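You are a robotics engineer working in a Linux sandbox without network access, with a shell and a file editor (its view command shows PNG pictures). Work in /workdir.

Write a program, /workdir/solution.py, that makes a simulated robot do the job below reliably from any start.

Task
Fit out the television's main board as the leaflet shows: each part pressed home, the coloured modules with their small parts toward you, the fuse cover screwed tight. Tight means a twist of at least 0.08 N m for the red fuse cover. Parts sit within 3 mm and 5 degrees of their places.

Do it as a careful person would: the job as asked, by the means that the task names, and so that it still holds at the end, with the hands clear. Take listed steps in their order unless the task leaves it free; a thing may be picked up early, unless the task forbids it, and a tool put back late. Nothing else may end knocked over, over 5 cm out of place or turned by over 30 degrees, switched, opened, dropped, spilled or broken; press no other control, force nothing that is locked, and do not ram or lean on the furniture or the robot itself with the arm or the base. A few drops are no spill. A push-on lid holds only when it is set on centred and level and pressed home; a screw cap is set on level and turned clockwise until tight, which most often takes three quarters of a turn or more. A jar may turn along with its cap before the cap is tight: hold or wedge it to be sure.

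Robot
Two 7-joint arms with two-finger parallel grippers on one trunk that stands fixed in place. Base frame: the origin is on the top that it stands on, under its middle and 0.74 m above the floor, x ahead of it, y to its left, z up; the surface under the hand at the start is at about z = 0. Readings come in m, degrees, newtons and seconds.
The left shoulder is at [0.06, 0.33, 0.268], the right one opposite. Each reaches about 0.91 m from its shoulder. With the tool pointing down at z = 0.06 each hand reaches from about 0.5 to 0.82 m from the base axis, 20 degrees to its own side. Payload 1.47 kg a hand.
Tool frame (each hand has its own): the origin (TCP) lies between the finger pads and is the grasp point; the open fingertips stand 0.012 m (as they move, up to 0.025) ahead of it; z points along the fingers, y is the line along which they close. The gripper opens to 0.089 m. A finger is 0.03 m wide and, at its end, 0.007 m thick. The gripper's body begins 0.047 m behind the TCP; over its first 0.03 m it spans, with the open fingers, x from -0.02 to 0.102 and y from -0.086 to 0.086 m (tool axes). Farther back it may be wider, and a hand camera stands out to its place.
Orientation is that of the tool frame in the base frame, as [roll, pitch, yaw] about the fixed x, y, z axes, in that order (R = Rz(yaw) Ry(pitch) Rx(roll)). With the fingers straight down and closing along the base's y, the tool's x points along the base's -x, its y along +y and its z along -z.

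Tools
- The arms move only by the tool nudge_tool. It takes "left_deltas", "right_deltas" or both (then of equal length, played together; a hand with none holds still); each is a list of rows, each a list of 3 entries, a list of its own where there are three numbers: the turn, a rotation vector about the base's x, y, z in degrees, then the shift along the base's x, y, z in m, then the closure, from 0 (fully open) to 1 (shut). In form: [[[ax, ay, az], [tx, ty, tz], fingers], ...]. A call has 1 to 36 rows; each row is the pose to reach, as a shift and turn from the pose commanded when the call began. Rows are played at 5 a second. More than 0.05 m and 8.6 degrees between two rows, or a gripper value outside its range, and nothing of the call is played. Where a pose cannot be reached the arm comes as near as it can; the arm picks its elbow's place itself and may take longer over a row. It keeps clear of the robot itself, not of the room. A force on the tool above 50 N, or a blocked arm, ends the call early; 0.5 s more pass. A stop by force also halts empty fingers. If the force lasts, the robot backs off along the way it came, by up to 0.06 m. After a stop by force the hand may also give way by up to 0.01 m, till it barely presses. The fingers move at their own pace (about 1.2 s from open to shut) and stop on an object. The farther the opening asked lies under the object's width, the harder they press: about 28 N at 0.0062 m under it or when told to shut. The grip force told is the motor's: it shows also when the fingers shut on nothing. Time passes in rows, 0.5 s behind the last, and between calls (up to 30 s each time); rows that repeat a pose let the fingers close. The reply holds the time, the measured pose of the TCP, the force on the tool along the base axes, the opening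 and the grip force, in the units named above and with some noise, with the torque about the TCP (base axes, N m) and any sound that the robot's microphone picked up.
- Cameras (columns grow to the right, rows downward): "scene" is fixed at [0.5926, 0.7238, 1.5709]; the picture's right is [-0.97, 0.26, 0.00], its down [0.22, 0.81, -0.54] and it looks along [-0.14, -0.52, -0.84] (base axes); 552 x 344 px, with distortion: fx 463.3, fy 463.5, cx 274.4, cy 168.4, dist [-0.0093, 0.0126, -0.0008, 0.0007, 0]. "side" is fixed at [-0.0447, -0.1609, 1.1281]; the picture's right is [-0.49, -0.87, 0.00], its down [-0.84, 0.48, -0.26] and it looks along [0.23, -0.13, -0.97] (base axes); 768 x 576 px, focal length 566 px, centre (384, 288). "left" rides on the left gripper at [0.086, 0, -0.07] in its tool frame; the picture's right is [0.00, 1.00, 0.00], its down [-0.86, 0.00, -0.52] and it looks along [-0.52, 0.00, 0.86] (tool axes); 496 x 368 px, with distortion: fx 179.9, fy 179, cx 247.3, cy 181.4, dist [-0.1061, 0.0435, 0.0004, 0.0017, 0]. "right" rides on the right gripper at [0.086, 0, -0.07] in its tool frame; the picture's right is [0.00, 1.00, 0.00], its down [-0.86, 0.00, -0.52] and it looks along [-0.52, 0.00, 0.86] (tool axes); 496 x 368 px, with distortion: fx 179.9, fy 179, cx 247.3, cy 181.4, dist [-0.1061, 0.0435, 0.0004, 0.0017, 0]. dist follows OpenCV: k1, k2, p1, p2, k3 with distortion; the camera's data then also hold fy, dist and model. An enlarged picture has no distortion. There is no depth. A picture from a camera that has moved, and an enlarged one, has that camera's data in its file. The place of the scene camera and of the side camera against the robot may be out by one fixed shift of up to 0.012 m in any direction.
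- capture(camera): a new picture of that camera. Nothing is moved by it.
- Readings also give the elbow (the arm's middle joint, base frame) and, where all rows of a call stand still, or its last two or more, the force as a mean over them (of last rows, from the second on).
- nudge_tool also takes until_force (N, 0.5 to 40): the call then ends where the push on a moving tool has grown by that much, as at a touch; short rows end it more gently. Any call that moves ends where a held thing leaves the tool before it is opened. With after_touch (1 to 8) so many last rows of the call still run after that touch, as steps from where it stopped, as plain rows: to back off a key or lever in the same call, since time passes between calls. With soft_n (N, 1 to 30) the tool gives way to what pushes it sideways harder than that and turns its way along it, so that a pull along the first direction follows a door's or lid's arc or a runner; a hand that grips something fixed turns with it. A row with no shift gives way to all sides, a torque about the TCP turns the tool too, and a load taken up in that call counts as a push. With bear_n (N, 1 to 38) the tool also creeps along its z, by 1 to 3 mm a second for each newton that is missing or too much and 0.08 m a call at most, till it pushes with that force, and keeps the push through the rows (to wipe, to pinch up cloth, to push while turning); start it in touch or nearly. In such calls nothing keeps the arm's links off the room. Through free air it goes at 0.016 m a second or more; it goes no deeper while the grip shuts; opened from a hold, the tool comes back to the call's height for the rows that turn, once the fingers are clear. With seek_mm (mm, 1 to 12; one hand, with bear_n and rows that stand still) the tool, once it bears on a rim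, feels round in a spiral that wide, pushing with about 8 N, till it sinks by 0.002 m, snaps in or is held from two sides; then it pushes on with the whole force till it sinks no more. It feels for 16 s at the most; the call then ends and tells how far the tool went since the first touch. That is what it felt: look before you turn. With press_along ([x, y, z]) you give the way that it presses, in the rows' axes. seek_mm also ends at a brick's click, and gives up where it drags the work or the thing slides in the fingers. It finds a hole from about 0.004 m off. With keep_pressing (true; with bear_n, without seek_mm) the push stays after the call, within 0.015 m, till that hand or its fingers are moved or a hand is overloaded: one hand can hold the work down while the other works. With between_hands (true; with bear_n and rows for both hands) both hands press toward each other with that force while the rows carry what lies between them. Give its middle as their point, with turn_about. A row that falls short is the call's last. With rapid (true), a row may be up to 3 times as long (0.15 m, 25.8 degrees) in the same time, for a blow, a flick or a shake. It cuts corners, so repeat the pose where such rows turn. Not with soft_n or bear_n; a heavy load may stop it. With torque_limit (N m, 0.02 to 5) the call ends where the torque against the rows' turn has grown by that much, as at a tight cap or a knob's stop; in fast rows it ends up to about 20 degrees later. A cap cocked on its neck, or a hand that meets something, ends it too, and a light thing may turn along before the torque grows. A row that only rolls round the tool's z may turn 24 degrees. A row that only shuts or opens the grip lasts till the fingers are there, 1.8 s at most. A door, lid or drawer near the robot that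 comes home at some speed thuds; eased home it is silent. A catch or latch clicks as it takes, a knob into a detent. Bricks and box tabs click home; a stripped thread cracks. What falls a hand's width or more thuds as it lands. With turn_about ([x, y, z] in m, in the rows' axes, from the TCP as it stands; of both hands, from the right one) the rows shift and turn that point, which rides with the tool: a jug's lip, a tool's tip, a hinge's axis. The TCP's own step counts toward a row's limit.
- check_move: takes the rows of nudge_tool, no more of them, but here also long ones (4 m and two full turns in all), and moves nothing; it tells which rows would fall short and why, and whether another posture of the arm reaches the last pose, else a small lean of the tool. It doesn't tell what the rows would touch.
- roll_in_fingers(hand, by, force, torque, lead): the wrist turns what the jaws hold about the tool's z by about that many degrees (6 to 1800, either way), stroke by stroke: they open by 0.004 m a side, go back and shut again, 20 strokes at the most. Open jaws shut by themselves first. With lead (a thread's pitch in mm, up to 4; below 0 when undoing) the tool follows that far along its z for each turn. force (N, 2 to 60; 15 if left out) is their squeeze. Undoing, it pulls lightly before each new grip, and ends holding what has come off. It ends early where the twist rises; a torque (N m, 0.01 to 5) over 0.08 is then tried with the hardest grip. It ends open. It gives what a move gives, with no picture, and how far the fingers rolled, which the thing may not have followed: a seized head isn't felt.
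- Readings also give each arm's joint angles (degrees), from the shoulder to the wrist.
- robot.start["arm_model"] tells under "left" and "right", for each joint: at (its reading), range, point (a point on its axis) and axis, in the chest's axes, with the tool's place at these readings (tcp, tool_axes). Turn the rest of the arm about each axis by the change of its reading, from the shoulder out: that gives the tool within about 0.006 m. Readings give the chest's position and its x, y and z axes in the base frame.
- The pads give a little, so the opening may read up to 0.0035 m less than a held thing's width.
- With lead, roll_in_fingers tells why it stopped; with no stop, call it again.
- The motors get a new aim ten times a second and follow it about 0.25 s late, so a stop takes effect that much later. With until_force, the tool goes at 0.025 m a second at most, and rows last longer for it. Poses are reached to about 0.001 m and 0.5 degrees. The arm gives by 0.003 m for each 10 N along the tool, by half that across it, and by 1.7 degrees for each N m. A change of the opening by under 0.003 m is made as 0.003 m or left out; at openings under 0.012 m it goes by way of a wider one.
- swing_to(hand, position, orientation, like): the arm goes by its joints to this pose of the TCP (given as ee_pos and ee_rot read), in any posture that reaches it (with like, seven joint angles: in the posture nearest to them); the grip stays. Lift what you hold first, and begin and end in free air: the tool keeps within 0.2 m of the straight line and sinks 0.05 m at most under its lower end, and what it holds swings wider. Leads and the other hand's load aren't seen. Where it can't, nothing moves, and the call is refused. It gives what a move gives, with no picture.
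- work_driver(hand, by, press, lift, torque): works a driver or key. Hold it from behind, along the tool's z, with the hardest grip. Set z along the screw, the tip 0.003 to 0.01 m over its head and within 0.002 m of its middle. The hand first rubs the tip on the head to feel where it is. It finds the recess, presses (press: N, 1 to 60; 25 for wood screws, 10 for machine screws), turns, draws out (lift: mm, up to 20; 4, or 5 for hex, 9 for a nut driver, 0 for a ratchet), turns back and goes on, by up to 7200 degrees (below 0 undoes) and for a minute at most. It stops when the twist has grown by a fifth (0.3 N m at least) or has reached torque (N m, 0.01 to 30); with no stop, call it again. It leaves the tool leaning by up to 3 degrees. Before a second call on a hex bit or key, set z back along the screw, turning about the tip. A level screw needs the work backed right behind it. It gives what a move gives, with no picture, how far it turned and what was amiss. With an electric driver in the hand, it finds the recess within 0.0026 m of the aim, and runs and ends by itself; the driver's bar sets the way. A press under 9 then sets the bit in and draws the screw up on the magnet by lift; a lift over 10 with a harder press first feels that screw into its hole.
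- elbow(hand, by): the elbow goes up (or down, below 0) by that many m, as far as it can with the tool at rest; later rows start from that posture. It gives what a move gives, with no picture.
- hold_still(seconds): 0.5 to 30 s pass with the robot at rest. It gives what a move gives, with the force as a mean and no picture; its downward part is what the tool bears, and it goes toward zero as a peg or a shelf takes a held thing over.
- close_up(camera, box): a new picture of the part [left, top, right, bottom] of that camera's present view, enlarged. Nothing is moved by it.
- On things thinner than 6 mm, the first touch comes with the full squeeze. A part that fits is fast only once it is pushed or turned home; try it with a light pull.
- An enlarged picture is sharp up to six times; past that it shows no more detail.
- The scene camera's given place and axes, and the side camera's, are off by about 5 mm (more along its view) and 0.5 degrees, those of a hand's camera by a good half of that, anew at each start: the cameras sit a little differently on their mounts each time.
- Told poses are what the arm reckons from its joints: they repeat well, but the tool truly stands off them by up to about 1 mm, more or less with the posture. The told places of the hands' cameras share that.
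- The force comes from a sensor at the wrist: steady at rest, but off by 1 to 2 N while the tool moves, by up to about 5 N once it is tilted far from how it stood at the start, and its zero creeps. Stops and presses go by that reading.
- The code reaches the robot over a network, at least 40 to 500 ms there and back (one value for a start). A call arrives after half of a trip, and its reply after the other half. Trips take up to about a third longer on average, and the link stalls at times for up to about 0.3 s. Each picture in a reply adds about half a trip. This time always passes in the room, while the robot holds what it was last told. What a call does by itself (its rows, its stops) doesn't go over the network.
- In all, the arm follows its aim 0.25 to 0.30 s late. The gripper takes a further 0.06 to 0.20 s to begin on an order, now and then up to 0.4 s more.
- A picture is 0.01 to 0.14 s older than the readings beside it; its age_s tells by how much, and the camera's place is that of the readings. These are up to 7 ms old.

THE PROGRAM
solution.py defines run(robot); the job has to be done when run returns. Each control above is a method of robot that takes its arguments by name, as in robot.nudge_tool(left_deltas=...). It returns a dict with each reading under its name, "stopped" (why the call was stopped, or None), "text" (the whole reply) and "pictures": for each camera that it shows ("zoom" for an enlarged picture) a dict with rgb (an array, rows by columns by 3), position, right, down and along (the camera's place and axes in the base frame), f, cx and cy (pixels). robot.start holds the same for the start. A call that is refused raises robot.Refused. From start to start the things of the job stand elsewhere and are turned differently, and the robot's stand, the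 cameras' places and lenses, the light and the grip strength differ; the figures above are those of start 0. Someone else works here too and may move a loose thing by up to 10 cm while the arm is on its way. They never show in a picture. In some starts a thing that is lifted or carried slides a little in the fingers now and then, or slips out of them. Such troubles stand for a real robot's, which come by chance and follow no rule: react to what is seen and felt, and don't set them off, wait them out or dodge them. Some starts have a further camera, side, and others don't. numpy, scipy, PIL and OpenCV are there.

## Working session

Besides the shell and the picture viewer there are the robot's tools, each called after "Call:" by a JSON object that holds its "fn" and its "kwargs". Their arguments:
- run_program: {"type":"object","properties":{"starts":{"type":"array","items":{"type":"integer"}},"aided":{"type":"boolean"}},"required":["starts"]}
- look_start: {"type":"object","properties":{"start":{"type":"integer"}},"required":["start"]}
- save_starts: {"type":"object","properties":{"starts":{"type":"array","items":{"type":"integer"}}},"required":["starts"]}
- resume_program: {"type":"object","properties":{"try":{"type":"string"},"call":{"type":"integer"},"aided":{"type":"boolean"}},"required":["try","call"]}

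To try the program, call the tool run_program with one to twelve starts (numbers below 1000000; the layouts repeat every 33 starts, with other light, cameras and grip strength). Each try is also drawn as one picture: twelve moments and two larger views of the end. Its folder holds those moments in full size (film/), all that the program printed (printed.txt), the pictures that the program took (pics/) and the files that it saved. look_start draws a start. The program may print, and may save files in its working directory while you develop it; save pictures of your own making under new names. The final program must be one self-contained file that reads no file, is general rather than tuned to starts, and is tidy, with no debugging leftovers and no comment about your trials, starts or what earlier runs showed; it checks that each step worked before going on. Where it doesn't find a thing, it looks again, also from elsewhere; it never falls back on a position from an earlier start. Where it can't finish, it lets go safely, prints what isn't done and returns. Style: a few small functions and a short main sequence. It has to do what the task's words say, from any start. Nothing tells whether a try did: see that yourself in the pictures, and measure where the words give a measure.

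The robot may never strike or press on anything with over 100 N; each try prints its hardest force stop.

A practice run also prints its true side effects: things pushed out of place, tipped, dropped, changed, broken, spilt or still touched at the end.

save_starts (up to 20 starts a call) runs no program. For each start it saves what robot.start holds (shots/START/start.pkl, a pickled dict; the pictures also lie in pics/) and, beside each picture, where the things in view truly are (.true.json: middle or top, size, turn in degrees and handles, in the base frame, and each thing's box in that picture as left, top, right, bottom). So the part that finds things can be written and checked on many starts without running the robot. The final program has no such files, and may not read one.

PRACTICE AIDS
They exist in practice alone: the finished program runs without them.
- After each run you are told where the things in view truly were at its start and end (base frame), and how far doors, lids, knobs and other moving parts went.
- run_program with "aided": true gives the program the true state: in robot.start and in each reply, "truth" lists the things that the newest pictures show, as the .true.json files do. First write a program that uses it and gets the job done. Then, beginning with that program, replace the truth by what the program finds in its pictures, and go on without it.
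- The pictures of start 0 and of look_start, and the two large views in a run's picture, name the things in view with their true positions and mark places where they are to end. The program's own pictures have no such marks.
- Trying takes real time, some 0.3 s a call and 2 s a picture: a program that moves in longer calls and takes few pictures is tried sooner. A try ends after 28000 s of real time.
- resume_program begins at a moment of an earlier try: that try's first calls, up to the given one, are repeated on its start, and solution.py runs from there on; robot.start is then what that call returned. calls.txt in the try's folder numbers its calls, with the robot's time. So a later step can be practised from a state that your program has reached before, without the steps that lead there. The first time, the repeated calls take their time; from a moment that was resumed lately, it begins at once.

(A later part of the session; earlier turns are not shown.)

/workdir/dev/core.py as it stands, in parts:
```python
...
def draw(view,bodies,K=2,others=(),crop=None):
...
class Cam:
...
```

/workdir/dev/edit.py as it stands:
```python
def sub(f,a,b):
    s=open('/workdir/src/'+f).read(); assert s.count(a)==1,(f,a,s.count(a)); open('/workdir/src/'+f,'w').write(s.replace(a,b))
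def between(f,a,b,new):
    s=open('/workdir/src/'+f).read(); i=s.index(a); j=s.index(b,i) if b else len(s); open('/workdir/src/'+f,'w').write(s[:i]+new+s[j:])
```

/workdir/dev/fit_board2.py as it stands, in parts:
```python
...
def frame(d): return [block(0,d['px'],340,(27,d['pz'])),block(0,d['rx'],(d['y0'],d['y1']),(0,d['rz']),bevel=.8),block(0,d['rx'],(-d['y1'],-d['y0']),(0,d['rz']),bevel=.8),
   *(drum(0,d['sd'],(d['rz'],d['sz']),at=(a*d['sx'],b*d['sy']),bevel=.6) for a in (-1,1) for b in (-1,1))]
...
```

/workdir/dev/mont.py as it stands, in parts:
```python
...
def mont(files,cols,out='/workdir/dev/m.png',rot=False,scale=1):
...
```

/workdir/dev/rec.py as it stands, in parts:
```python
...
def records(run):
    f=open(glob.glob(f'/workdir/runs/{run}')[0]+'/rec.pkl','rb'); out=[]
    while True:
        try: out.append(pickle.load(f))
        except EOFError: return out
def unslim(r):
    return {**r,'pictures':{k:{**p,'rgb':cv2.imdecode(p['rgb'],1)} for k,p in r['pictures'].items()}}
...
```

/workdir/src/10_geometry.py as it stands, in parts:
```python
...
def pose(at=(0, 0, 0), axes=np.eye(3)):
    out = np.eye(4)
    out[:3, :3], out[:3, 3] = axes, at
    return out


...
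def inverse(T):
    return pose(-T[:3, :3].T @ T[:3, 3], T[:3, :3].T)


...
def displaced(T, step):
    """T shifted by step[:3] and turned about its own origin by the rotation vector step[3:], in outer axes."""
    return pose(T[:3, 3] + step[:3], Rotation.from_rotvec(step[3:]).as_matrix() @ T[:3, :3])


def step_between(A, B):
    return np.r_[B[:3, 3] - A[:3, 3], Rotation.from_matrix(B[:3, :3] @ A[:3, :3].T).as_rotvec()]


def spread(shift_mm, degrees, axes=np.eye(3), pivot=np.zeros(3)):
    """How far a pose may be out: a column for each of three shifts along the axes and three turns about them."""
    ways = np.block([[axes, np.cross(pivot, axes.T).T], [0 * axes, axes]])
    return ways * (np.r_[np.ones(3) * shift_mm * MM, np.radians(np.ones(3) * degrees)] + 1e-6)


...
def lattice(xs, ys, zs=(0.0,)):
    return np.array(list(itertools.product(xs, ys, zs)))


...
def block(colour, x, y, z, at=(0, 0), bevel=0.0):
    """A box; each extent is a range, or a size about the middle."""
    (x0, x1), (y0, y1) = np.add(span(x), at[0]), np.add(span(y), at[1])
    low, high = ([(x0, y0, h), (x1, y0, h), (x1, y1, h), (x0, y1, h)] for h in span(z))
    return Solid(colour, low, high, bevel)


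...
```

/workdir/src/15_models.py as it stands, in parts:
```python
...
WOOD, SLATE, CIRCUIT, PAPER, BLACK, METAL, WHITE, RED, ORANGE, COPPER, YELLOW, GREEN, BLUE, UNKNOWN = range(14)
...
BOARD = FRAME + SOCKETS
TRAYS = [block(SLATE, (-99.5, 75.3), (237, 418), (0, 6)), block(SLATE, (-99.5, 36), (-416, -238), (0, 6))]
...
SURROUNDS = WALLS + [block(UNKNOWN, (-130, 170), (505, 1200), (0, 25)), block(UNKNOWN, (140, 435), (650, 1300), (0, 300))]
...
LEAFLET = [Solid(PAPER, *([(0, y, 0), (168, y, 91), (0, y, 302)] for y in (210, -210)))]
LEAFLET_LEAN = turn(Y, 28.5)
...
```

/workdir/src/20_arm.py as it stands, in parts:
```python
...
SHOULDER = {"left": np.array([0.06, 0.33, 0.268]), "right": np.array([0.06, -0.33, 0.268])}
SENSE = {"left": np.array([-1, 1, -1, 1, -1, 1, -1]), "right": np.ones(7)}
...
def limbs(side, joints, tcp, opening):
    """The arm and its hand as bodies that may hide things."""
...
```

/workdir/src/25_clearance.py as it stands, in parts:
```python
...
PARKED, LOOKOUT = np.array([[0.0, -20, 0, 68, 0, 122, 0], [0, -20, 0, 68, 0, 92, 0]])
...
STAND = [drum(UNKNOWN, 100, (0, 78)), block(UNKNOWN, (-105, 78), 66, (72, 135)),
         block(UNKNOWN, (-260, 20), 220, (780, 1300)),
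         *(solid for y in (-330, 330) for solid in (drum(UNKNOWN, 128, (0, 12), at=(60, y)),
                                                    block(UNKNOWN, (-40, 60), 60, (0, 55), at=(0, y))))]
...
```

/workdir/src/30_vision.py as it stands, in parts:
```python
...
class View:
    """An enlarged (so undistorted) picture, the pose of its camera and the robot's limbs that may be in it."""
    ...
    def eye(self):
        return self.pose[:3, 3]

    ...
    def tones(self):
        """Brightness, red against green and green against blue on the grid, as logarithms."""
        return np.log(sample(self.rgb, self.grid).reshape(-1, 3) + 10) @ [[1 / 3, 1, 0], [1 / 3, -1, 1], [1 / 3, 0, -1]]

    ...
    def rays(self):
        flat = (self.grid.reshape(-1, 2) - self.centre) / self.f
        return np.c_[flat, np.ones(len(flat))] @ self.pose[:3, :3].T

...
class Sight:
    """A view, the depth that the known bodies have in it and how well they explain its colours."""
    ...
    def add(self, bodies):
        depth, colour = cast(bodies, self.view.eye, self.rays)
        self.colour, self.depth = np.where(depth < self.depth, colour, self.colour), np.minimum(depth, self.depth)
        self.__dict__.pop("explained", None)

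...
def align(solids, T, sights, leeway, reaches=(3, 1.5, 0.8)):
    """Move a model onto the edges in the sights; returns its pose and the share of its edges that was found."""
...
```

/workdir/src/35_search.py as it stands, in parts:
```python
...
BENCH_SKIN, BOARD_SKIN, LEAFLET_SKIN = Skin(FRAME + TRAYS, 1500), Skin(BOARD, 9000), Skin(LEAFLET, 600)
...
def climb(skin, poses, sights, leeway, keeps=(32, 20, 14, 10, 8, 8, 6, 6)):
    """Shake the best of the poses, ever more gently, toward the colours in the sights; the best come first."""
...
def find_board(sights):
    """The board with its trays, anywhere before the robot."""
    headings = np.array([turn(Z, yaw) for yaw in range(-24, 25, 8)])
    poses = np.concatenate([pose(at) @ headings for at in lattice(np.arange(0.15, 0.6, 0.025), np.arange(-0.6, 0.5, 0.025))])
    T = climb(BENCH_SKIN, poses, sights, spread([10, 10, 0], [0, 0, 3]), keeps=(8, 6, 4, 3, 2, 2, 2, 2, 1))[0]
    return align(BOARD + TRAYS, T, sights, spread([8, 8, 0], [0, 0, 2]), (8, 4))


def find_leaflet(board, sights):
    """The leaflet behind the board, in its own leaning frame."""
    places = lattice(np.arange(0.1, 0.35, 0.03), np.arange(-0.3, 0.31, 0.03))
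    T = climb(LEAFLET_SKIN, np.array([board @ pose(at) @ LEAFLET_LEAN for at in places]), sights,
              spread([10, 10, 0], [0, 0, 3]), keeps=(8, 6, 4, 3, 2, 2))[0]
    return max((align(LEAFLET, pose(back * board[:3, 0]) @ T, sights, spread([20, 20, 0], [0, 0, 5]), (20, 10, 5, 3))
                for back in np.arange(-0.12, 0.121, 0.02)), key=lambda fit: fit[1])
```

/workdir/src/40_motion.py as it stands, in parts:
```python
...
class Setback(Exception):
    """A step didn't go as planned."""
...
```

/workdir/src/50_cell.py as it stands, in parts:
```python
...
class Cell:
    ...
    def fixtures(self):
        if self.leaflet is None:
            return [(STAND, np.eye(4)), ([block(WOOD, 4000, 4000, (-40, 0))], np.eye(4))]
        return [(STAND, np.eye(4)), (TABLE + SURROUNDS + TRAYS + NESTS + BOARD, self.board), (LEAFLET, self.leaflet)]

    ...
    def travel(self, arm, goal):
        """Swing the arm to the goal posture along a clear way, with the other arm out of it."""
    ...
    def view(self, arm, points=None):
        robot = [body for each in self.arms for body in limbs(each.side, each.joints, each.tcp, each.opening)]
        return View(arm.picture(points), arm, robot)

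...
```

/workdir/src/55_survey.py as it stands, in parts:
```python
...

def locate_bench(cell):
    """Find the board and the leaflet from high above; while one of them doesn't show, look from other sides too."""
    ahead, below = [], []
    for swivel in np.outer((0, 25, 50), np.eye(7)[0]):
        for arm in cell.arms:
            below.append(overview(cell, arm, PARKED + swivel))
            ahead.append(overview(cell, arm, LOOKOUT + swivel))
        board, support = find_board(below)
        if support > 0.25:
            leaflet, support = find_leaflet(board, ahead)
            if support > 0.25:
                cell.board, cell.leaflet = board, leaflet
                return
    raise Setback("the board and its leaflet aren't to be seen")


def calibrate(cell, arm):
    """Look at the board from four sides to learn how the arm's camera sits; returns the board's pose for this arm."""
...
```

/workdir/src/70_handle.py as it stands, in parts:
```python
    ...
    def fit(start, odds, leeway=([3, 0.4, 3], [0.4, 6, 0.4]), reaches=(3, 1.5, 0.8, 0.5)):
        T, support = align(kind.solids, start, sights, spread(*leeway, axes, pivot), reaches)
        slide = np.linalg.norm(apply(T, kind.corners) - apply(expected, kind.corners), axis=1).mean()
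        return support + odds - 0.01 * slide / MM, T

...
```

Call:
{"fn": "run_program", "kwargs": {"starts": [3,8,9,10,17,19,24,14]}}

```text
start 3: the program ran to its end; ended at 39 s after 31 calls; force stops 0; side effects: none; picture: runs/030_start3/film.png
truly, at the start (base frame, m): copper shield can middle [0.583, 0.071, 0.027], turned -144.0 degrees; copper shield can middle [0.161, -0.051, 0.027], turned -34.0 degrees; red plug-in module middle [0.347, -0.058, 0.032], turned -90.0 degrees; yellow plug-in module middle [0.287, 0.028, 0.032], turned -90.0 degrees; blue plug-in module middle [0.407, 0.028, 0.032], turned -90.0 degrees; green plug-in module middle [0.407, -0.058, 0.032], turned -90.0 degrees; white plug-in module middle [0.347, 0.028, 0.032], turned -90.0 degrees; tuner module middle [0.106, 0.078, 0.009], turned -54.0 degrees; orange relay middle [0.211, -0.707, 0.009], turned -177.0 degrees; orange relay middle [0.166, -0.399, 0.009], turned 40.0 degrees; flyback transformer middle [0.597, -0.681, 0.016], turned -125.0 degrees; power transformer middle [0.456, -0.628, 0.018], turned -149.0 degrees; smoothing capacitor middle [0.458, -0.79, 0.012], turned 56.0 degrees; smoothing capacitor middle [0.364, -0.8, 0.013], turned -116.0 degrees; heat sink middle [0.61, -0.758, 0.009], turned 147.0 degrees; heat sink middle [0.154, -0.569, 0.009], turned -141.0 degrees
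truly, at the end (base frame, m): copper shield can middle [0.583, 0.071, 0.027], turned -144.0 degrees; copper shield can middle [0.161, -0.051, 0.027], turned -34.0 degrees; red plug-in module middle [0.347, -0.058, 0.032], turned -90.0 degrees; yellow plug-in module middle [0.287, 0.028, 0.032], turned -90.0 degrees; blue plug-in module middle [0.407, 0.028, 0.032], turned -90.0 degrees; green plug-in module middle [0.407, -0.058, 0.032], turned -90.0 degrees; white plug-in module middle [0.347, 0.028, 0.032], turned -90.0 degrees; tuner module middle [0.106, 0.078, 0.009], turned -54.0 degrees; orange relay middle [0.211, -0.707, 0.009], turned -177.0 degrees; orange relay middle [0.166, -0.399, 0.009], turned 40.0 degrees; flyback transformer middle [0.597, -0.681, 0.016], turned -125.0 degrees; power transformer middle [0.456, -0.628, 0.018], turned -149.0 degrees; smoothing capacitor middle [0.458, -0.79, 0.012], turned 56.0 degrees; smoothing capacitor middle [0.364, -0.8, 0.013], turned -116.0 degrees; heat sink middle [0.61, -0.758, 0.009], turned 147.0 degrees; heat sink middle [0.154, -0.569, 0.009], turned -141.0 degrees

start 8: the program ran to its end; ended at 46 s after 32 calls; force stops 0; side effects: none; picture: runs/030_start8/film.png
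truly, at the start (base frame, m): copper shield can middle [0.523, 0.238, 0.027], turned -64.0 degrees; copper shield can middle [0.323, 0.328, 0.027], turned -166.0 degrees; red plug-in module middle [0.347, 0.142, 0.032], turned -90.0 degrees; yellow plug-in module middle [0.287, 0.228, 0.032], turned -90.0 degrees; blue plug-in module middle [0.407, 0.228, 0.032], turned -90.0 degrees; green plug-in module middle [0.407, 0.142, 0.032], turned -90.0 degrees; white plug-in module middle [0.347, 0.228, 0.032], turned -90.0 degrees; tuner module middle [0.598, 0.161, 0.009], turned 85.0 degrees; orange relay middle [0.225, -0.595, 0.009], turned -86.0 degrees; orange relay middle [0.234, -0.249, 0.009], turned 175.0 degrees; flyback transformer middle [0.118, -0.562, 0.016], turned -83.0 degrees; power transformer middle [0.24, -0.497, 0.021], turned 74.0 degrees; smoothing capacitor middle [0.524, -0.283, 0.012], turned -112.0 degrees; smoothing capacitor middle [0.529, -0.354, 0.012], turned -2.0 degrees; heat sink middle [0.49, -0.117, 0.009], turned -134.0 degrees; heat sink middle [0.507, -0.578, 0.009], turned -91.0 degrees
truly, at the end (base frame, m): copper shield can middle [0.523, 0.238, 0.027], turned -64.0 degrees; copper shield can middle [0.323, 0.328, 0.027], turned -166.0 degrees; red plug-in module middle [0.347, 0.142, 0.032], turned -90.0 degrees; yellow plug-in module middle [0.287, 0.228, 0.032], turned -90.0 degrees; blue plug-in module middle [0.407, 0.228, 0.032], turned -90.0 degrees; green plug-in module middle [0.407, 0.142, 0.032], turned -90.0 degrees; white plug-in module middle [0.347, 0.228, 0.032], turned -90.0 degrees; tuner module middle [0.598, 0.161, 0.009], turned 85.0 degrees; orange relay middle [0.225, -0.595, 0.009], turned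 -86.0 degrees; orange relay middle [0.234, -0.249, 0.009], turned 175.0 degrees; flyback transformer middle [0.118, -0.562, 0.016], turned -83.0 degrees; power transformer middle [0.24, -0.497, 0.021], turned 74.0 degrees; smoothing capacitor middle [0.524, -0.283, 0.012], turned -112.0 degrees; smoothing capacitor middle [0.529, -0.354, 0.012], turned -2.0 degrees; heat sink middle [0.49, -0.117, 0.009], turned -134.0 degrees; heat sink middle [0.507, -0.578, 0.009], turned -91.0 degrees

start 9: the program ran to its end; ended at 52 s after 32 calls; force stops 0; side effects: none; picture: runs/030_start9/film.png
truly, at the start (base frame, m): long fuse middle [0.187, -0.325, 0.022], turned -90.0 degrees; copper shield can middle [0.394, 0.371, 0.027], turned -27.0 degrees; copper shield can middle [0.387, 0.502, 0.027], turned -118.0 degrees; red plug-in module middle [0.247, 0.342, 0.032], turned -90.0 degrees; yellow plug-in module middle [0.187, 0.428, 0.032], turned -90.0 degrees; blue plug-in module middle [0.307, 0.428, 0.032], turned -90.0 degrees; green plug-in module middle [0.307, 0.342, 0.032], turned -90.0 degrees; white plug-in module middle [0.247, 0.428, 0.032], turned -90.0 degrees; tuner module middle [0.256, 0.514, 0.009], turned 167.0 degrees; orange relay middle [0.225, -0.269, 0.015], turned 122.0 degrees; orange relay middle [0.218, -0.141, 0.009], turned 47.0 degrees; flyback transformer middle [0.397, 0.095, 0.016], turned 72.0 degrees; power transformer middle [0.381, -0.297, 0.018], turned 36.0 degrees; smoothing capacitor middle [0.503, -0.339, 0.012], turned 60.0 degrees; smoothing capacitor middle [0.377, -0.162, 0.012], turned 163.0 degrees; heat sink middle [0.108, 0.063, 0.009], turned 31.0 degrees
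truly, at the end (base frame, m): long fuse middle [0.187, -0.325, 0.022], turned -90.0 degrees; copper shield can middle [0.394, 0.371, 0.027], turned -27.0 degrees; copper shield can middle [0.387, 0.502, 0.027], turned -118.0 degrees; red plug-in module middle [0.247, 0.342, 0.032], turned -90.0 degrees; yellow plug-in module middle [0.187, 0.428, 0.032], turned -90.0 degrees; blue plug-in module middle [0.307, 0.428, 0.032], turned -90.0 degrees; green plug-in module middle [0.307, 0.342, 0.032], turned -90.0 degrees; white plug-in module middle [0.247, 0.428, 0.032], turned -90.0 degrees; tuner module middle [0.256, 0.514, 0.009], turned 167.0 degrees; orange relay middle [0.225, -0.269, 0.015], turned 122.0 degrees; orange relay middle [0.218, -0.141, 0.009], turned 47.0 degrees; flyback transformer middle [0.397, 0.095, 0.016], turned 72.0 degrees; power transformer middle [0.381, -0.297, 0.018], turned 36.0 degrees; smoothing capacitor middle [0.503, -0.339, 0.012], turned 60.0 degrees; smoothing capacitor middle [0.377, -0.162, 0.012], turned 163.0 degrees; heat sink middle [0.108, 0.063, 0.009], turned 31.0 degrees

start 10: the program ran to its end; ended at 40 s after 32 calls; force stops 0; side effects: none; picture: runs/030_start10/film.png
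truly, at the start (base frame, m): long fuse middle [0.287, -0.525, 0.022], turned -90.0 degrees; copper shield can middle [0.519, 0.222, 0.027], turned -69.0 degrees; copper shield can middle [0.153, 0.017, 0.027], turned 3.0 degrees; red plug-in module middle [0.347, 0.142, 0.032], turned -90.0 degrees; yellow plug-in module middle [0.287, 0.228, 0.032], turned -90.0 degrees; blue plug-in module middle [0.407, 0.228, 0.032], turned -90.0 degrees; green plug-in module middle [0.407, 0.142, 0.032], turned -90.0 degrees; white plug-in module middle [0.347, 0.228, 0.032], turned -90.0 degrees; tuner module middle [0.184, -0.21, 0.009], turned 79.0 degrees; orange relay middle [0.427, -0.342, 0.009], turned 177.0 degrees; orange relay middle [0.311, -0.616, 0.009], turned -92.0 degrees; flyback transformer middle [0.463, -0.512, 0.016], turned -148.0 degrees; power transformer middle [0.507, -0.276, 0.018], turned 44.0 degrees; smoothing capacitor middle [0.212, -0.313, 0.012], turned 155.0 degrees; smoothing capacitor middle [0.575, -0.454, 0.012], turned -31.0 degrees; heat sink middle [0.48, -0.379, 0.009], turned 156.0 degrees
truly, at the end (base frame, m): long fuse middle [0.287, -0.525, 0.022], turned -90.0 degrees; copper shield can middle [0.519, 0.222, 0.027], turned -69.0 degrees; copper shield can middle [0.153, 0.017, 0.027], turned 3.0 degrees; red plug-in module middle [0.347, 0.142, 0.032], turned -90.0 degrees; yellow plug-in module middle [0.287, 0.228, 0.032], turned -90.0 degrees; blue plug-in module middle [0.407, 0.228, 0.032], turned -90.0 degrees; green plug-in module middle [0.407, 0.142, 0.032], turned -90.0 degrees; white plug-in module middle [0.347, 0.228, 0.032], turned -90.0 degrees; tuner module middle [0.184, -0.21, 0.009], turned 79.0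 degrees; orange relay middle [0.427, -0.342, 0.009], turned 177.0 degrees; orange relay middle [0.311, -0.616, 0.009], turned -92.0 degrees; flyback transformer middle [0.463, -0.512, 0.016], turned -148.0 degrees; power transformer middle [0.507, -0.276, 0.018], turned 44.0 degrees; smoothing capacitor middle [0.212, -0.313, 0.012], turned 155.0 degrees; smoothing capacitor middle [0.575, -0.454, 0.012], turned -31.0 degrees; heat sink middle [0.48, -0.379, 0.009], turned 156.0 degrees

start 17: the program ran to its end; ended at 50 s after 33 calls; force stops 0; side effects: none; picture: runs/030_start17/film.png
truly, at the start (base frame, m): long fuse middle [0.287, -0.325, 0.022], turned -90.0 degrees; copper shield can middle [0.5, 0.169, 0.027], turned 44.0 degrees; copper shield can middle [0.603, 0.306, 0.027], turned 145.0 degrees; red plug-in module middle [0.347, 0.342, 0.032], turned -90.0 degrees; yellow plug-in module middle [0.287, 0.428, 0.032], turned -90.0 degrees; blue plug-in module middle [0.407, 0.428, 0.032], turned -90.0 degrees; green plug-in module middle [0.407, 0.342, 0.032], turned -90.0 degrees; white plug-in module middle [0.347, 0.428, 0.032], turned -90.0 degrees; tuner module middle [0.149, 0.214, 0.009], turned -76.0 degrees; orange relay middle [0.487, 0.092, 0.009], turned -97.0 degrees; orange relay middle [0.493, -0.235, 0.009], turned -95.0 degrees; flyback transformer middle [0.188, -0.049, 0.016], turned -81.0 degrees; power transformer middle [0.131, -0.134, 0.018], turned 1.0 degrees; smoothing capacitor middle [0.413, -0.167, 0.012], turned -24.0 degrees; smoothing capacitor middle [0.381, -0.437, 0.012], turned -73.0 degrees; heat sink middle [0.296, -0.415, 0.009], turned -176.0 degrees
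truly, at the end (base frame, m): long fuse middle [0.287, -0.325, 0.022], turned -90.0 degrees; copper shield can middle [0.5, 0.169, 0.027], turned 44.0 degrees; copper shield can middle [0.603, 0.306, 0.027], turned 145.0 degrees; red plug-in module middle [0.347, 0.342, 0.032], turned -90.0 degrees; yellow plug-in module middle [0.287, 0.428, 0.032], turned -90.0 degrees; blue plug-in module middle [0.407, 0.428, 0.032], turned -90.0 degrees; green plug-in module middle [0.407, 0.342, 0.032], turned -90.0 degrees; white plug-in module middle [0.347, 0.428, 0.032], turned -90.0 degrees; tuner module middle [0.149, 0.214, 0.009], turned -76.0 degrees; orange relay middle [0.487, 0.092, 0.009], turned -97.0 degrees; orange relay middle [0.493, -0.235, 0.009], turned -95.0 degrees; flyback transformer middle [0.188, -0.049, 0.016], turned -81.0 degrees; power transformer middle [0.131, -0.134, 0.018], turned 1.0 degrees; smoothing capacitor middle [0.413, -0.167, 0.012], turned -24.0 degrees; smoothing capacitor middle [0.381, -0.437, 0.012], turned -73.0 degrees; heat sink middle [0.296, -0.415, 0.009], turned -176.0 degrees

start 19: the program ran to its end; ended at 48 s after 32 calls; force stops 0; side effects: none; picture: runs/030_start19/film.png
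truly, at the start (base frame, m): long fuse middle [0.287, -0.325, 0.022], turned -90.0 degrees; copper shield can middle [0.304, 0.508, 0.027], turned 41.0 degrees; copper shield can middle [0.201, 0.359, 0.027], turned 173.0 degrees; red plug-in module middle [0.347, 0.342, 0.032], turned -90.0 degrees; yellow plug-in module middle [0.287, 0.428, 0.032], turned -90.0 degrees; blue plug-in module middle [0.407, 0.428, 0.032], turned -90.0 degrees; green plug-in module middle [0.407, 0.342, 0.032], turned -90.0 degrees; white plug-in module middle [0.347, 0.428, 0.032], turned -90.0 degrees; tuner module middle [0.623, 0.425, 0.009], turned 163.0 degrees; orange relay middle [0.218, 0.14, 0.009], turned 30.0 degrees; orange relay middle [0.495, -0.269, 0.009], turned 10.0 degrees; flyback transformer middle [0.114, -0.117, 0.016], turned 59.0 degrees; power transformer middle [0.163, -0.258, 0.018], turned 66.0 degrees; smoothing capacitor middle [0.277, -0.146, 0.012], turned -164.0 degrees; smoothing capacitor middle [0.49, 0.076, 0.012], turned -157.0 degrees; heat sink middle [0.526, -0.152, 0.009], turned -175.0 degrees
truly, at the end (base frame, m): long fuse middle [0.287, -0.325, 0.022], turned -90.0 degrees; copper shield can middle [0.304, 0.508, 0.027], turned 41.0 degrees; copper shield can middle [0.201, 0.359, 0.027], turned 173.0 degrees; red plug-in module middle [0.347, 0.342, 0.032], turned -90.0 degrees; yellow plug-in module middle [0.287, 0.428, 0.032], turned -90.0 degrees; blue plug-in module middle [0.407, 0.428, 0.032], turned -90.0 degrees; green plug-in module middle [0.407, 0.342, 0.032], turned -90.0 degrees; white plug-in module middle [0.347, 0.428, 0.032], turned -90.0 degrees; tuner module middle [0.623, 0.425, 0.009], turned 163.0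 degrees; orange relay middle [0.218, 0.14, 0.009], turned 30.0 degrees; orange relay middle [0.495, -0.269, 0.009], turned 10.0 degrees; flyback transformer middle [0.114, -0.117, 0.016], turned 59.0 degrees; power transformer middle [0.163, -0.258, 0.018], turned 66.0 degrees; smoothing capacitor middle [0.277, -0.146, 0.012], turned -164.0 degrees; smoothing capacitor middle [0.49, 0.076, 0.012], turned -157.0 degrees; heat sink middle [0.526, -0.152, 0.009], turned -175.0 degrees

start 24: the program ran to its end; ended at 45 s after 31 calls; force stops 0; side effects: none; picture: runs/030_start24/film.png
truly, at the start (base frame, m): long fuse middle [0.287, -0.325, 0.022], turned -90.0 degrees; copper shield can middle [0.45, 0.272, 0.028], turned -58.0 degrees; copper shield can middle [0.567, 0.291, 0.027], turned 93.0 degrees; red plug-in module middle [0.347, 0.342, 0.032], turned -90.0 degrees; yellow plug-in module middle [0.287, 0.428, 0.032], turned -90.0 degrees; blue plug-in module middle [0.407, 0.428, 0.032], turned -90.0 degrees; green plug-in module middle [0.407, 0.342, 0.032], turned -90.0 degrees; white plug-in module middle [0.347, 0.428, 0.032], turned -90.0 degrees; tuner module middle [0.218, -0.002, 0.009], turned -71.0 degrees; orange relay middle [0.404, -0.279, 0.013], turned 82.0 degrees; orange relay middle [0.166, -0.116, 0.009], turned 50.0 degrees; flyback transformer middle [0.278, -0.423, 0.016], turned -34.0 degrees; power transformer middle [0.423, -0.184, 0.018], turned -88.0 degrees; smoothing capacitor middle [0.548, -0.284, 0.012], turned -172.0 degrees; smoothing capacitor middle [0.329, -0.148, 0.012], turned 144.0 degrees; heat sink middle [0.377, -0.403, 0.009], turned 89.0 degrees
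truly, at the end (base frame, m): long fuse middle [0.287, -0.325, 0.022], turned -90.0 degrees; copper shield can middle [0.45, 0.272, 0.028], turned -58.0 degrees; copper shield can middle [0.567, 0.291, 0.027], turned 93.0 degrees; red plug-in module middle [0.347, 0.342, 0.032], turned -90.0 degrees; yellow plug-in module middle [0.287, 0.428, 0.032], turned -90.0 degrees; blue plug-in module middle [0.407, 0.428, 0.032], turned -90.0 degrees; green plug-in module middle [0.407, 0.342, 0.032], turned -90.0 degrees; white plug-in module middle [0.347, 0.428, 0.032], turned -90.0 degrees; tuner module middle [0.218, -0.002, 0.009], turned -71.0 degrees; orange relay middle [0.404, -0.279, 0.013], turned 82.0 degrees; orange relay middle [0.166, -0.116, 0.009], turned 50.0 degrees; flyback transformer middle [0.278, -0.423, 0.016], turned -34.0 degrees; power transformer middle [0.423, -0.184, 0.018], turned -88.0 degrees; smoothing capacitor middle [0.548, -0.284, 0.012], turned -172.0 degrees; smoothing capacitor middle [0.329, -0.148, 0.012], turned 144.0 degrees; heat sink middle [0.377, -0.403, 0.009], turned 89.0 degrees

start 14: the program ran to its end; ended at 43 s after 32 calls; force stops 0; side effects: none; picture: runs/030_start14/film.png
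truly, at the start (base frame, m): long fuse middle [0.287, -0.425, 0.022], turned -90.0 degrees; copper shield can middle [0.55, 0.289, 0.027], turned 101.0 degrees; copper shield can middle [0.229, 0.209, 0.027], turned -143.0 degrees; red plug-in module middle [0.347, 0.242, 0.032], turned -90.0 degrees; yellow plug-in module middle [0.287, 0.328, 0.032], turned -90.0 degrees; blue plug-in module middle [0.407, 0.328, 0.032], turned -90.0 degrees; green plug-in module middle [0.407, 0.242, 0.032], turned -90.0 degrees; white plug-in module middle [0.347, 0.328, 0.032], turned -90.0 degrees; tuner module middle [0.507, 0.163, 0.009], turned 173.0 degrees; orange relay middle [0.543, -0.344, 0.009], turned 80.0 degrees; orange relay middle [0.2, -0.208, 0.009], turned -6.0 degrees; flyback transformer middle [0.187, -0.013, 0.016], turned 60.0 degrees; power transformer middle [0.639, -0.328, 0.018], turned 84.0 degrees; smoothing capacitor middle [0.504, -0.254, 0.012], turned 134.0 degrees; smoothing capacitor middle [0.54, -0.194, 0.012], turned -116.0 degrees; heat sink middle [0.169, -0.325, 0.009], turned -135.0 degrees
truly, at the end (base frame, m): long fuse middle [0.287, -0.425, 0.022], turned -90.0 degrees; copper shield can middle [0.55, 0.289, 0.027], turned 101.0 degrees; copper shield can middle [0.229, 0.209, 0.027], turned -143.0 degrees; red plug-in module middle [0.347, 0.242, 0.032], turned -90.0 degrees; yellow plug-in module middle [0.287, 0.328, 0.032], turned -90.0 degrees; blue plug-in module middle [0.407, 0.328, 0.032], turned -90.0 degrees; green plug-in module middle [0.407, 0.242, 0.032], turned -90.0 degrees; white plug-in module middle [0.347, 0.328, 0.032], turned -90.0 degrees; tuner module middle [0.507, 0.163, 0.009], turned 173.0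 degrees; orange relay middle [0.543, -0.344, 0.009], turned 80.0 degrees; orange relay middle [0.2, -0.208, 0.009], turned -6.0 degrees; flyback transformer middle [0.187, -0.013, 0.016], turned 60.0 degrees; power transformer middle [0.639, -0.328, 0.018], turned 84.0 degrees; smoothing capacitor middle [0.504, -0.254, 0.012], turned 134.0 degrees; smoothing capacitor middle [0.54, -0.194, 0.012], turned -116.0 degrees; heat sink middle [0.169, -0.325, 0.009], turned -135.0 degrees
```

```bash
cd /workdir; export OMP_NUM_THREADS=1 OPENBLAS_NUM_THREADS=1; head -3 runs/030_*/log.txt | cut -c1-150 | head -20; cat > dev/t68.py <<'E'
# replay locate_bench and draw the leaflet
from core import *
from rec import *
import core
def sights_of(run,count=4):
    R=records(run); out=[]
    for name,kw,r in R:
        if isinstance(r,str): continue
        if name!='close_up': last=r; continue
        if len(out)==count: break
        lim=[b for s in SHOULDER for b in limbs(s,np.array(last[s+'_joint angles'])*SENSE[s],pose(last[s+'_ee_pos'],Rotation.from_euler('xyz',last[s+'_ee_rot'],degrees=True).as_matrix()),.089)]
        p=unslim(r)['pictures']['zoom']; view=View(p,Cam(np.zeros(3)),lim); rays=view.rays(); x,y,_=(view.eye-rays*view.eye[2]/np.minimum(rays[:,2:],-1e-6)).T
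        view.wood=np.median(view.tones[(x>.1)&(x<.55)&(np.abs(y)<.55)],axis=0); out.append(Sight(view,[(STAND,np.eye(4)),([block(WOOD,4000,4000,(-40,0))],np.eye(4))]))
    return out
if __name__=='__main__':
    ims=[]
    for run in sys.argv[1:]:
        S=sights_of(run); B,sup0=find_board(S[::2]); t=time.time()
        T,sup=find_leaflet(B,S[1::2]); print(run,'%.2f'%sup0,(inverse(B)@T)[:3,3]*1e3,'%.1f %.2f %.1fs'%(np.degrees(np.arctan2(-T[0,1],T[1,1])),sup,time.time()-t))
        for s in S[1::2]: ims.append(draw(s.view,[(LEAFLET,T)],K=1)[:260])
    mont(ims,4)
E
python3 dev/t68.py $(cd runs; ls -d 030_*)
```

```text
==> runs/030_start10/log.txt <==
  32    40 SETBACK the board and its leaflet aren't to be seen
  32    40 Traceback (most recent call last):
  File "solution.py", line 2045, in run

==> runs/030_start14/log.txt <==
  32    42 SETBACK the board and its leaflet aren't to be seen
  32    42 Traceback (most recent call last):
  File "solution.py", line 2045, in run

==> runs/030_start17/log.txt <==
  32    44 locate_bench(8s) [361.4  60.8  -0. ] leaflet [ 211.1 -106.9    0. ]
  33    50 END wall 79 cpu 10

==> runs/030_start19/log.txt <==
  32    48 SETBACK the board and its leaflet aren't to be seen
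  32    48 Traceback (most recent call last):
  File "solution.py", line 2045, in run

==> runs/030_start24/log.txt <==
030_start10 0.50 [327.33  48.04   0.  ] 2.8 0.20 0.4s
030_start14 0.44 [341.35 112.16  -0.  ] 3.0 0.14 0.4s
030_start17 0.41 [281.1  -81.79  -0.  ] 7.3 0.23 0.4s
030_start19 0.45 [312.06  84.98  -0.  ] 5.9 0.22 0.4s
030_start24 0.40 [282.46 -21.21  -0.  ] 3.7 0.22 0.4s
030_start3 0.43 [347.28  91.09  -0.  ] -12.6 0.12 0.3s
030_start8 0.46 [308.21  74.69  -0.  ] -13.9 0.19 0.4s
030_start9 0.49 [248.79  52.6   -0.  ] 1.3 0.40 0.4s
```

View /workdir/dev/m.png

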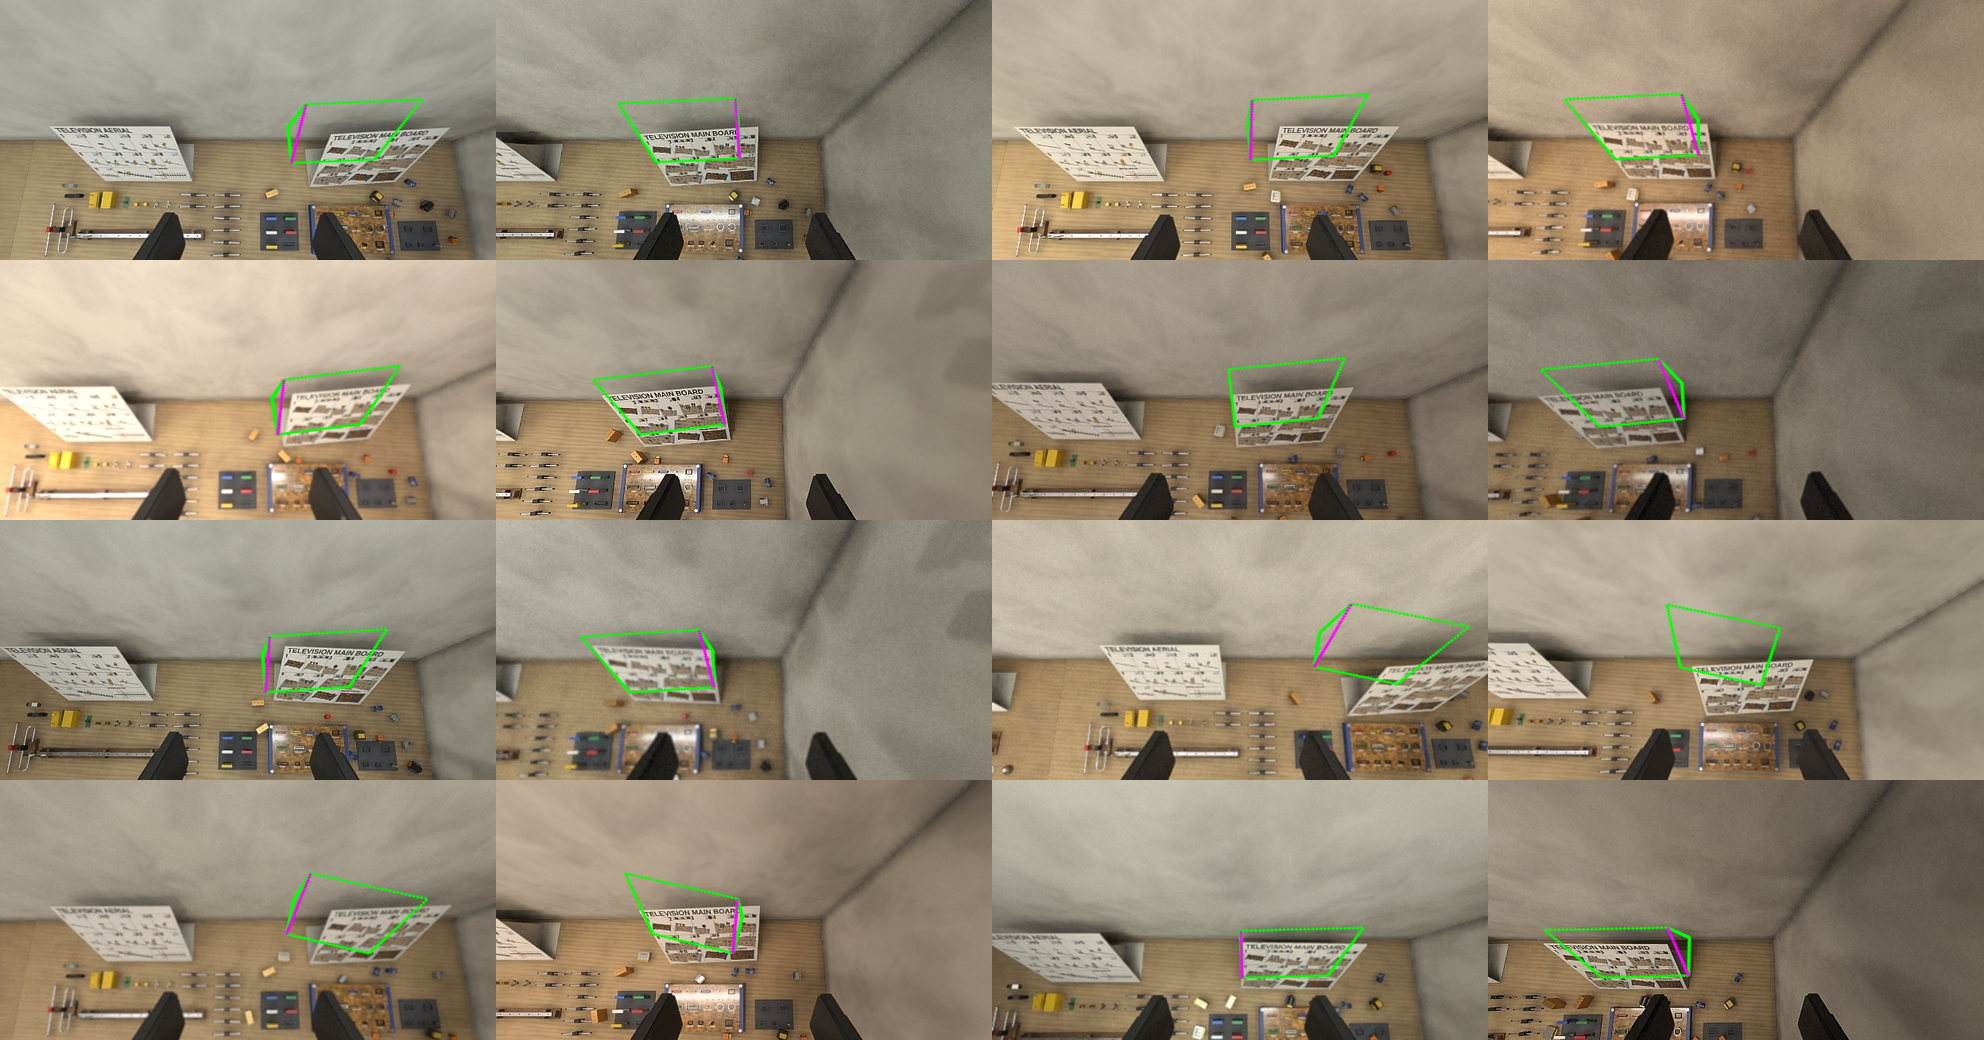

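```bash
cd /workdir/dev; cat > /tmp/e.py <<'E'
from edit import *
between('35_search.py','def find_leaflet',None,'''def find_leaflet(board, sights):
    """The leaflet behind the board, in its own leaning frame."""
    for sight in sights:
        sight.add([(SURROUNDS + TRAYS + BOARD, board)])
    places = lattice(np.arange(0.1, 0.3, 0.03), np.arange(-0.3, 0.31, 0.03))
    T = climb(LEAFLET_SKIN, np.array([board @ pose(at) @ LEAFLET_LEAN for at in places]), sights,
              spread([10, 10, 0], [0, 0, 3]), keeps=(8, 6, 4, 3, 2, 2))[0]
    steps = lattice(np.arange(-0.1, 0.061, 0.02), (-0.03, 0, 0.03), (-0.1, 0, 0.1))
    return max((align(LEAFLET, displaced(T, [x, y, 0, 0, 0, yaw]), sights, spread([20, 20, 0], [0, 0, 5]), (20, 10, 5))
                for x, y, yaw in steps), key=lambda fit: fit[1])
''')
E
PYTHONPATH=. python3 /tmp/e.py; cd ..; export OMP_NUM_THREADS=1 OPENBLAS_NUM_THREADS=1; sed -i 's/find_leaflet(B,S\[1::2\])/find_leaflet(B,S)/' dev/t68.py; python3 dev/t68.py $(cd runs; ls -d 030_*)
```

```text
030_start10 0.50 [208.37 -37.08   0.  ] 3.6 0.74 2.4s
030_start14 0.44 [227.49  23.08  -0.  ] -0.3 0.53 2.7s
030_start17 0.41 [ 209.31 -105.31   -0.  ] 4.9 0.57 2.9s
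030_start19 0.45 [199.2   78.32  -0.  ] 4.9 0.50 2.7s
030_start24 0.40 [216.31 -61.02   0.  ] -2.4 0.48 3.3s
030_start3 0.43 [156.64 -53.01   0.  ] 2.7 0.61 2.6s
030_start8 0.46 [212.47 -37.28   0.  ] 2.2 0.69 2.7s
030_start9 0.49 [189.    54.52   0.  ] -0.6 0.64 2.4s
```

View /workdir/dev/m.png

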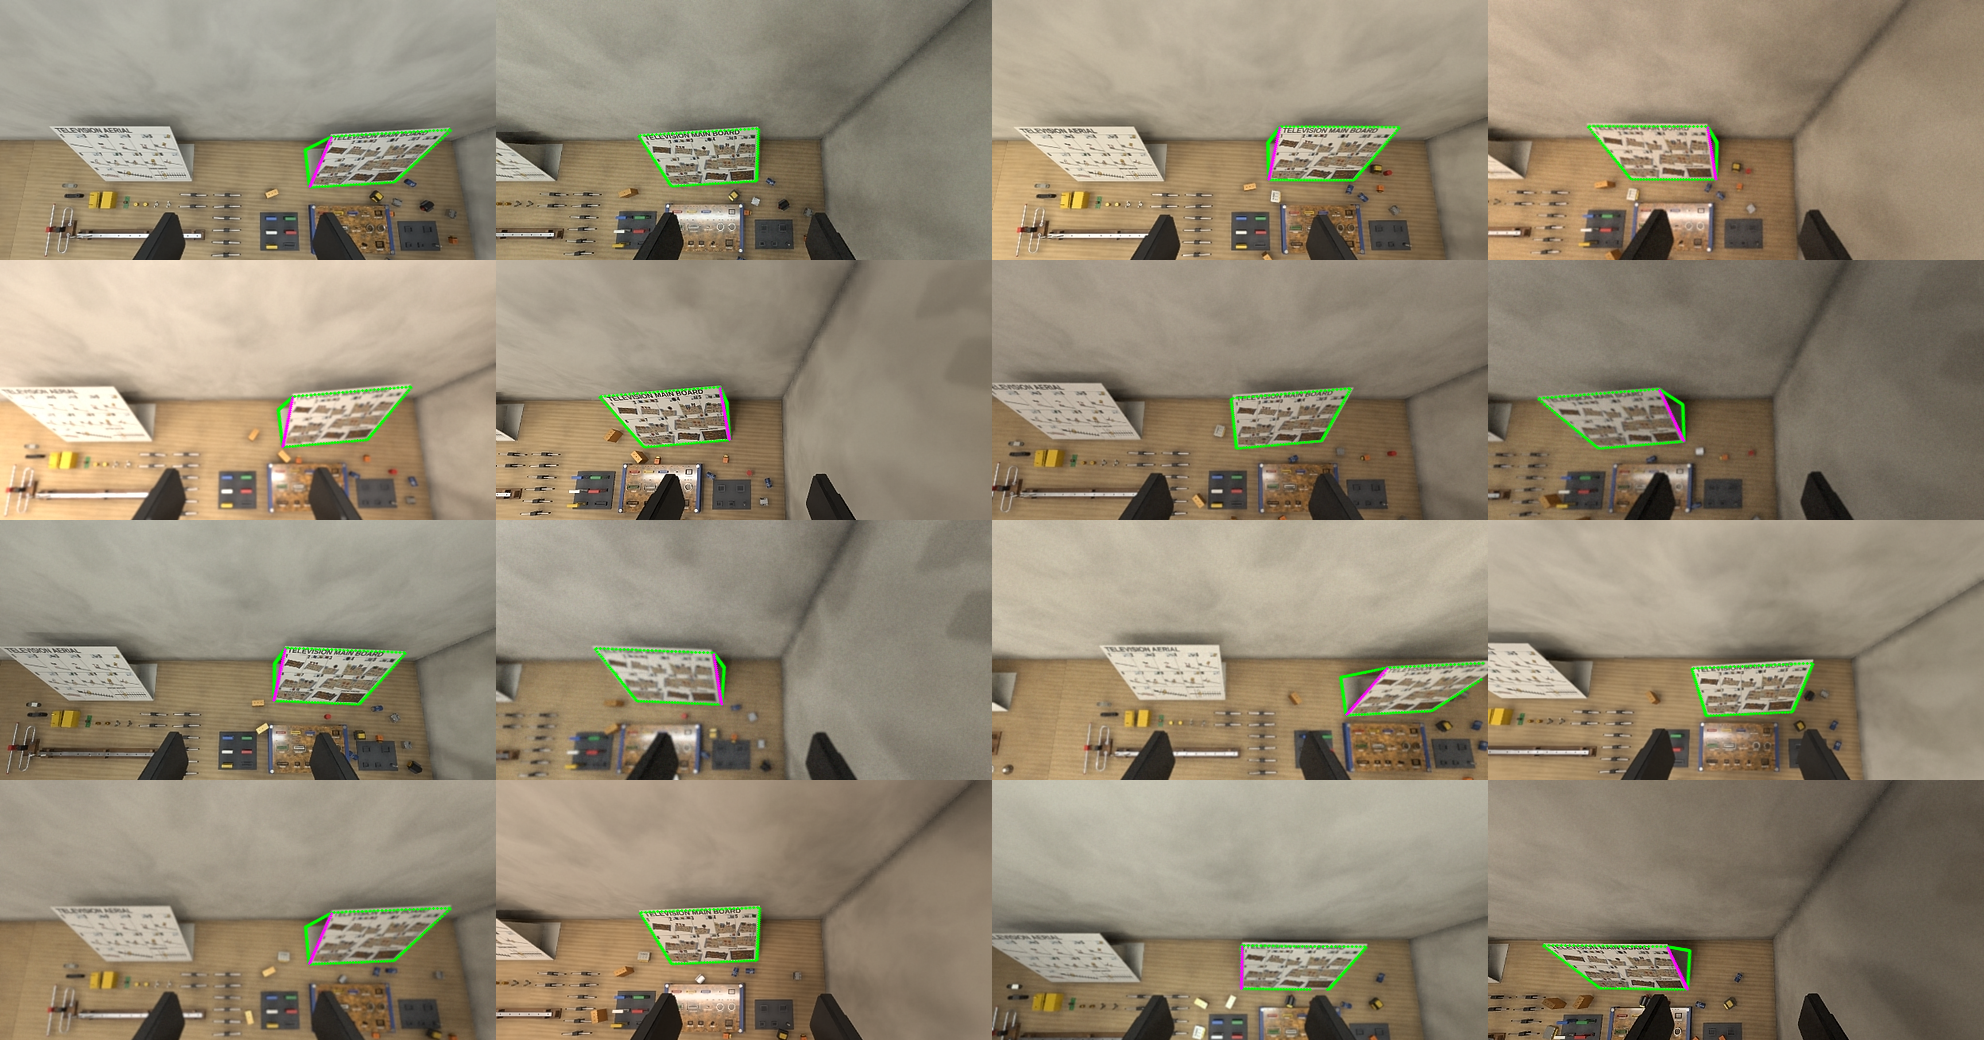

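```bash
cd /workdir/dev; cat > /tmp/e.py <<'E'
from edit import *
sub('80_job.py','''            locate_bench(cell)
            boards = [calibrate(cell, arm) for arm in cell.arms]
            cell.board = displaced(boards[0], step_between(*boards) / 2)
''','''            locate_bench(cell)
            leaflet = inverse(cell.board) @ cell.leaflet
            boards = [calibrate(cell, arm) for arm in cell.arms]
            cell.board = displaced(boards[0], step_between(*boards) / 2)
            cell.leaflet = cell.board @ leaflet
''')
sub('55_survey.py','''            leaflet, support = find_leaflet(board, ahead)
            if support > 0.25:''','''            leaflet, support = find_leaflet(board, below + ahead)
            if support > 0.33:''')
E
PYTHONPATH=. python3 /tmp/e.py; cd ..; export OMP_NUM_THREADS=1 OPENBLAS_NUM_THREADS=1; cat > dev/t69.py <<'E'
from t68 import *
for run in sys.argv[1:]:
    line=run
    for rep in range(4):
        S=sights_of(run,8 if rep==3 else 4)[-4:]; B,sup0=find_board(S[::2])
        T,sup=find_leaflet(B,S); line+=' | %.2f %s %.1f %.2f'%(sup0,((inverse(B)@T)[:2,3]*1e3).round(),np.degrees(np.arctan2(-T[0,1],T[1,1])),sup)
    print(line)
E
python3 dev/t69.py $(cd runs; ls -d 030_*)
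```

```text
030_start10 | 0.50 [208. -37.] 3.6 0.74 | 0.50 [208. -37.] 3.6 0.74 | 0.50 [208. -37.] 3.6 0.74 | 0.51 [208. -36.] 3.5 0.75
030_start14 | 0.44 [227.  23.] -0.4 0.55 | 0.44 [227.  24.] -0.8 0.53 | 0.44 [228.  24.] -0.8 0.54 | 0.46 [223.  23.] 0.3 0.62
030_start17 | 0.41 [ 209. -105.] 5.0 0.57 | 0.41 [ 209. -105.] 4.9 0.57 | 0.41 [ 209. -105.] 4.9 0.57 | 0.44 [ 208. -100.] 4.9 0.55
030_start19 | 0.45 [198.  80.] 4.4 0.51 | 0.45 [198.  81.] 4.3 0.51 | 0.45 [199.  78.] 4.9 0.50 | 0.48 [198.  74.] 3.6 0.49
030_start24 | 0.40 [218. -55.] -1.5 0.48 | 0.40 [217. -48.] -2.9 0.49 | 0.40 [217. -48.] -3.1 0.49 | 0.43 [217. -62.] -1.6 0.49
030_start3 | 0.43 [157. -53.] 2.5 0.60 | 0.43 [157. -52.] 2.3 0.60 | 0.43 [156. -53.] 2.7 0.62 | 0.42 [155. -53.] 3.3 0.60
030_start8 | 0.46 [212. -37.] 2.2 0.69 | 0.46 [212. -37.] 2.2 0.69 | 0.46 [213. -37.] 2.2 0.69 | 0.46 [212. -37.] 1.8 0.60
030_start9 | 0.49 [189.  54.] -0.6 0.64 | 0.49 [189.  54.] -0.6 0.64 | 0.49 [189.  55.] -0.6 0.64 | 0.48 [190.  56.] -0.6 0.56
```

```bash
cd /workdir/dev; cat > /tmp/e.py <<'E'
from edit import *
between('55_survey.py','def overview','def calibrate','''def overviews(cell, arm, swivel):
    """Sights from high above, downward and ahead; the first one gives the tone of the bench in that camera."""
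    cell.travel(arm, PARKED + swivel)
    below = cell.view(arm)
    rays = below.rays()
    x, y, _ = (below.eye - rays * below.eye[2] / np.minimum(rays[:, 2:], -1e-6)).T
    below.wood = arm.wood = np.median(below.tones[(x > 0.1) & (x < 0.55) & (np.abs(y) < 0.55)], axis=0)
    cell.travel(arm, LOOKOUT + swivel)
    return [Sight(view, cell.fixtures()) for view in (below, cell.view(arm))]


def locate_bench(cell):
    """Find the board and the leaflet; while one of them doesn't show, look from other sides too."""
    sights = []
    for swivel in np.outer((0, 25, 50), np.eye(7)[0]):
        sights += [sight for arm in cell.arms for sight in overviews(cell, arm, swivel)]
        board, support = find_board(sights[::2])
        if support > 0.25:
            leaflet, support = find_leaflet(board, sights[-4:])
            if support > 0.33:
                cell.board, cell.leaflet = board, leaflet
                return
    raise Setback("the board and its leaflet aren't to be seen")


''')
E
PYTHONPATH=. python3 /tmp/e.py; cd ..; export OMP_NUM_THREADS=1 OPENBLAS_NUM_THREADS=1; timeout 570 python3 dev/ways.py 2 9 17 20 24 4 2>&1 | tail -30
```

```text
2 116s 
9 120s 
17 109s 
20 112s 
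24 110s 
4 114s 
```

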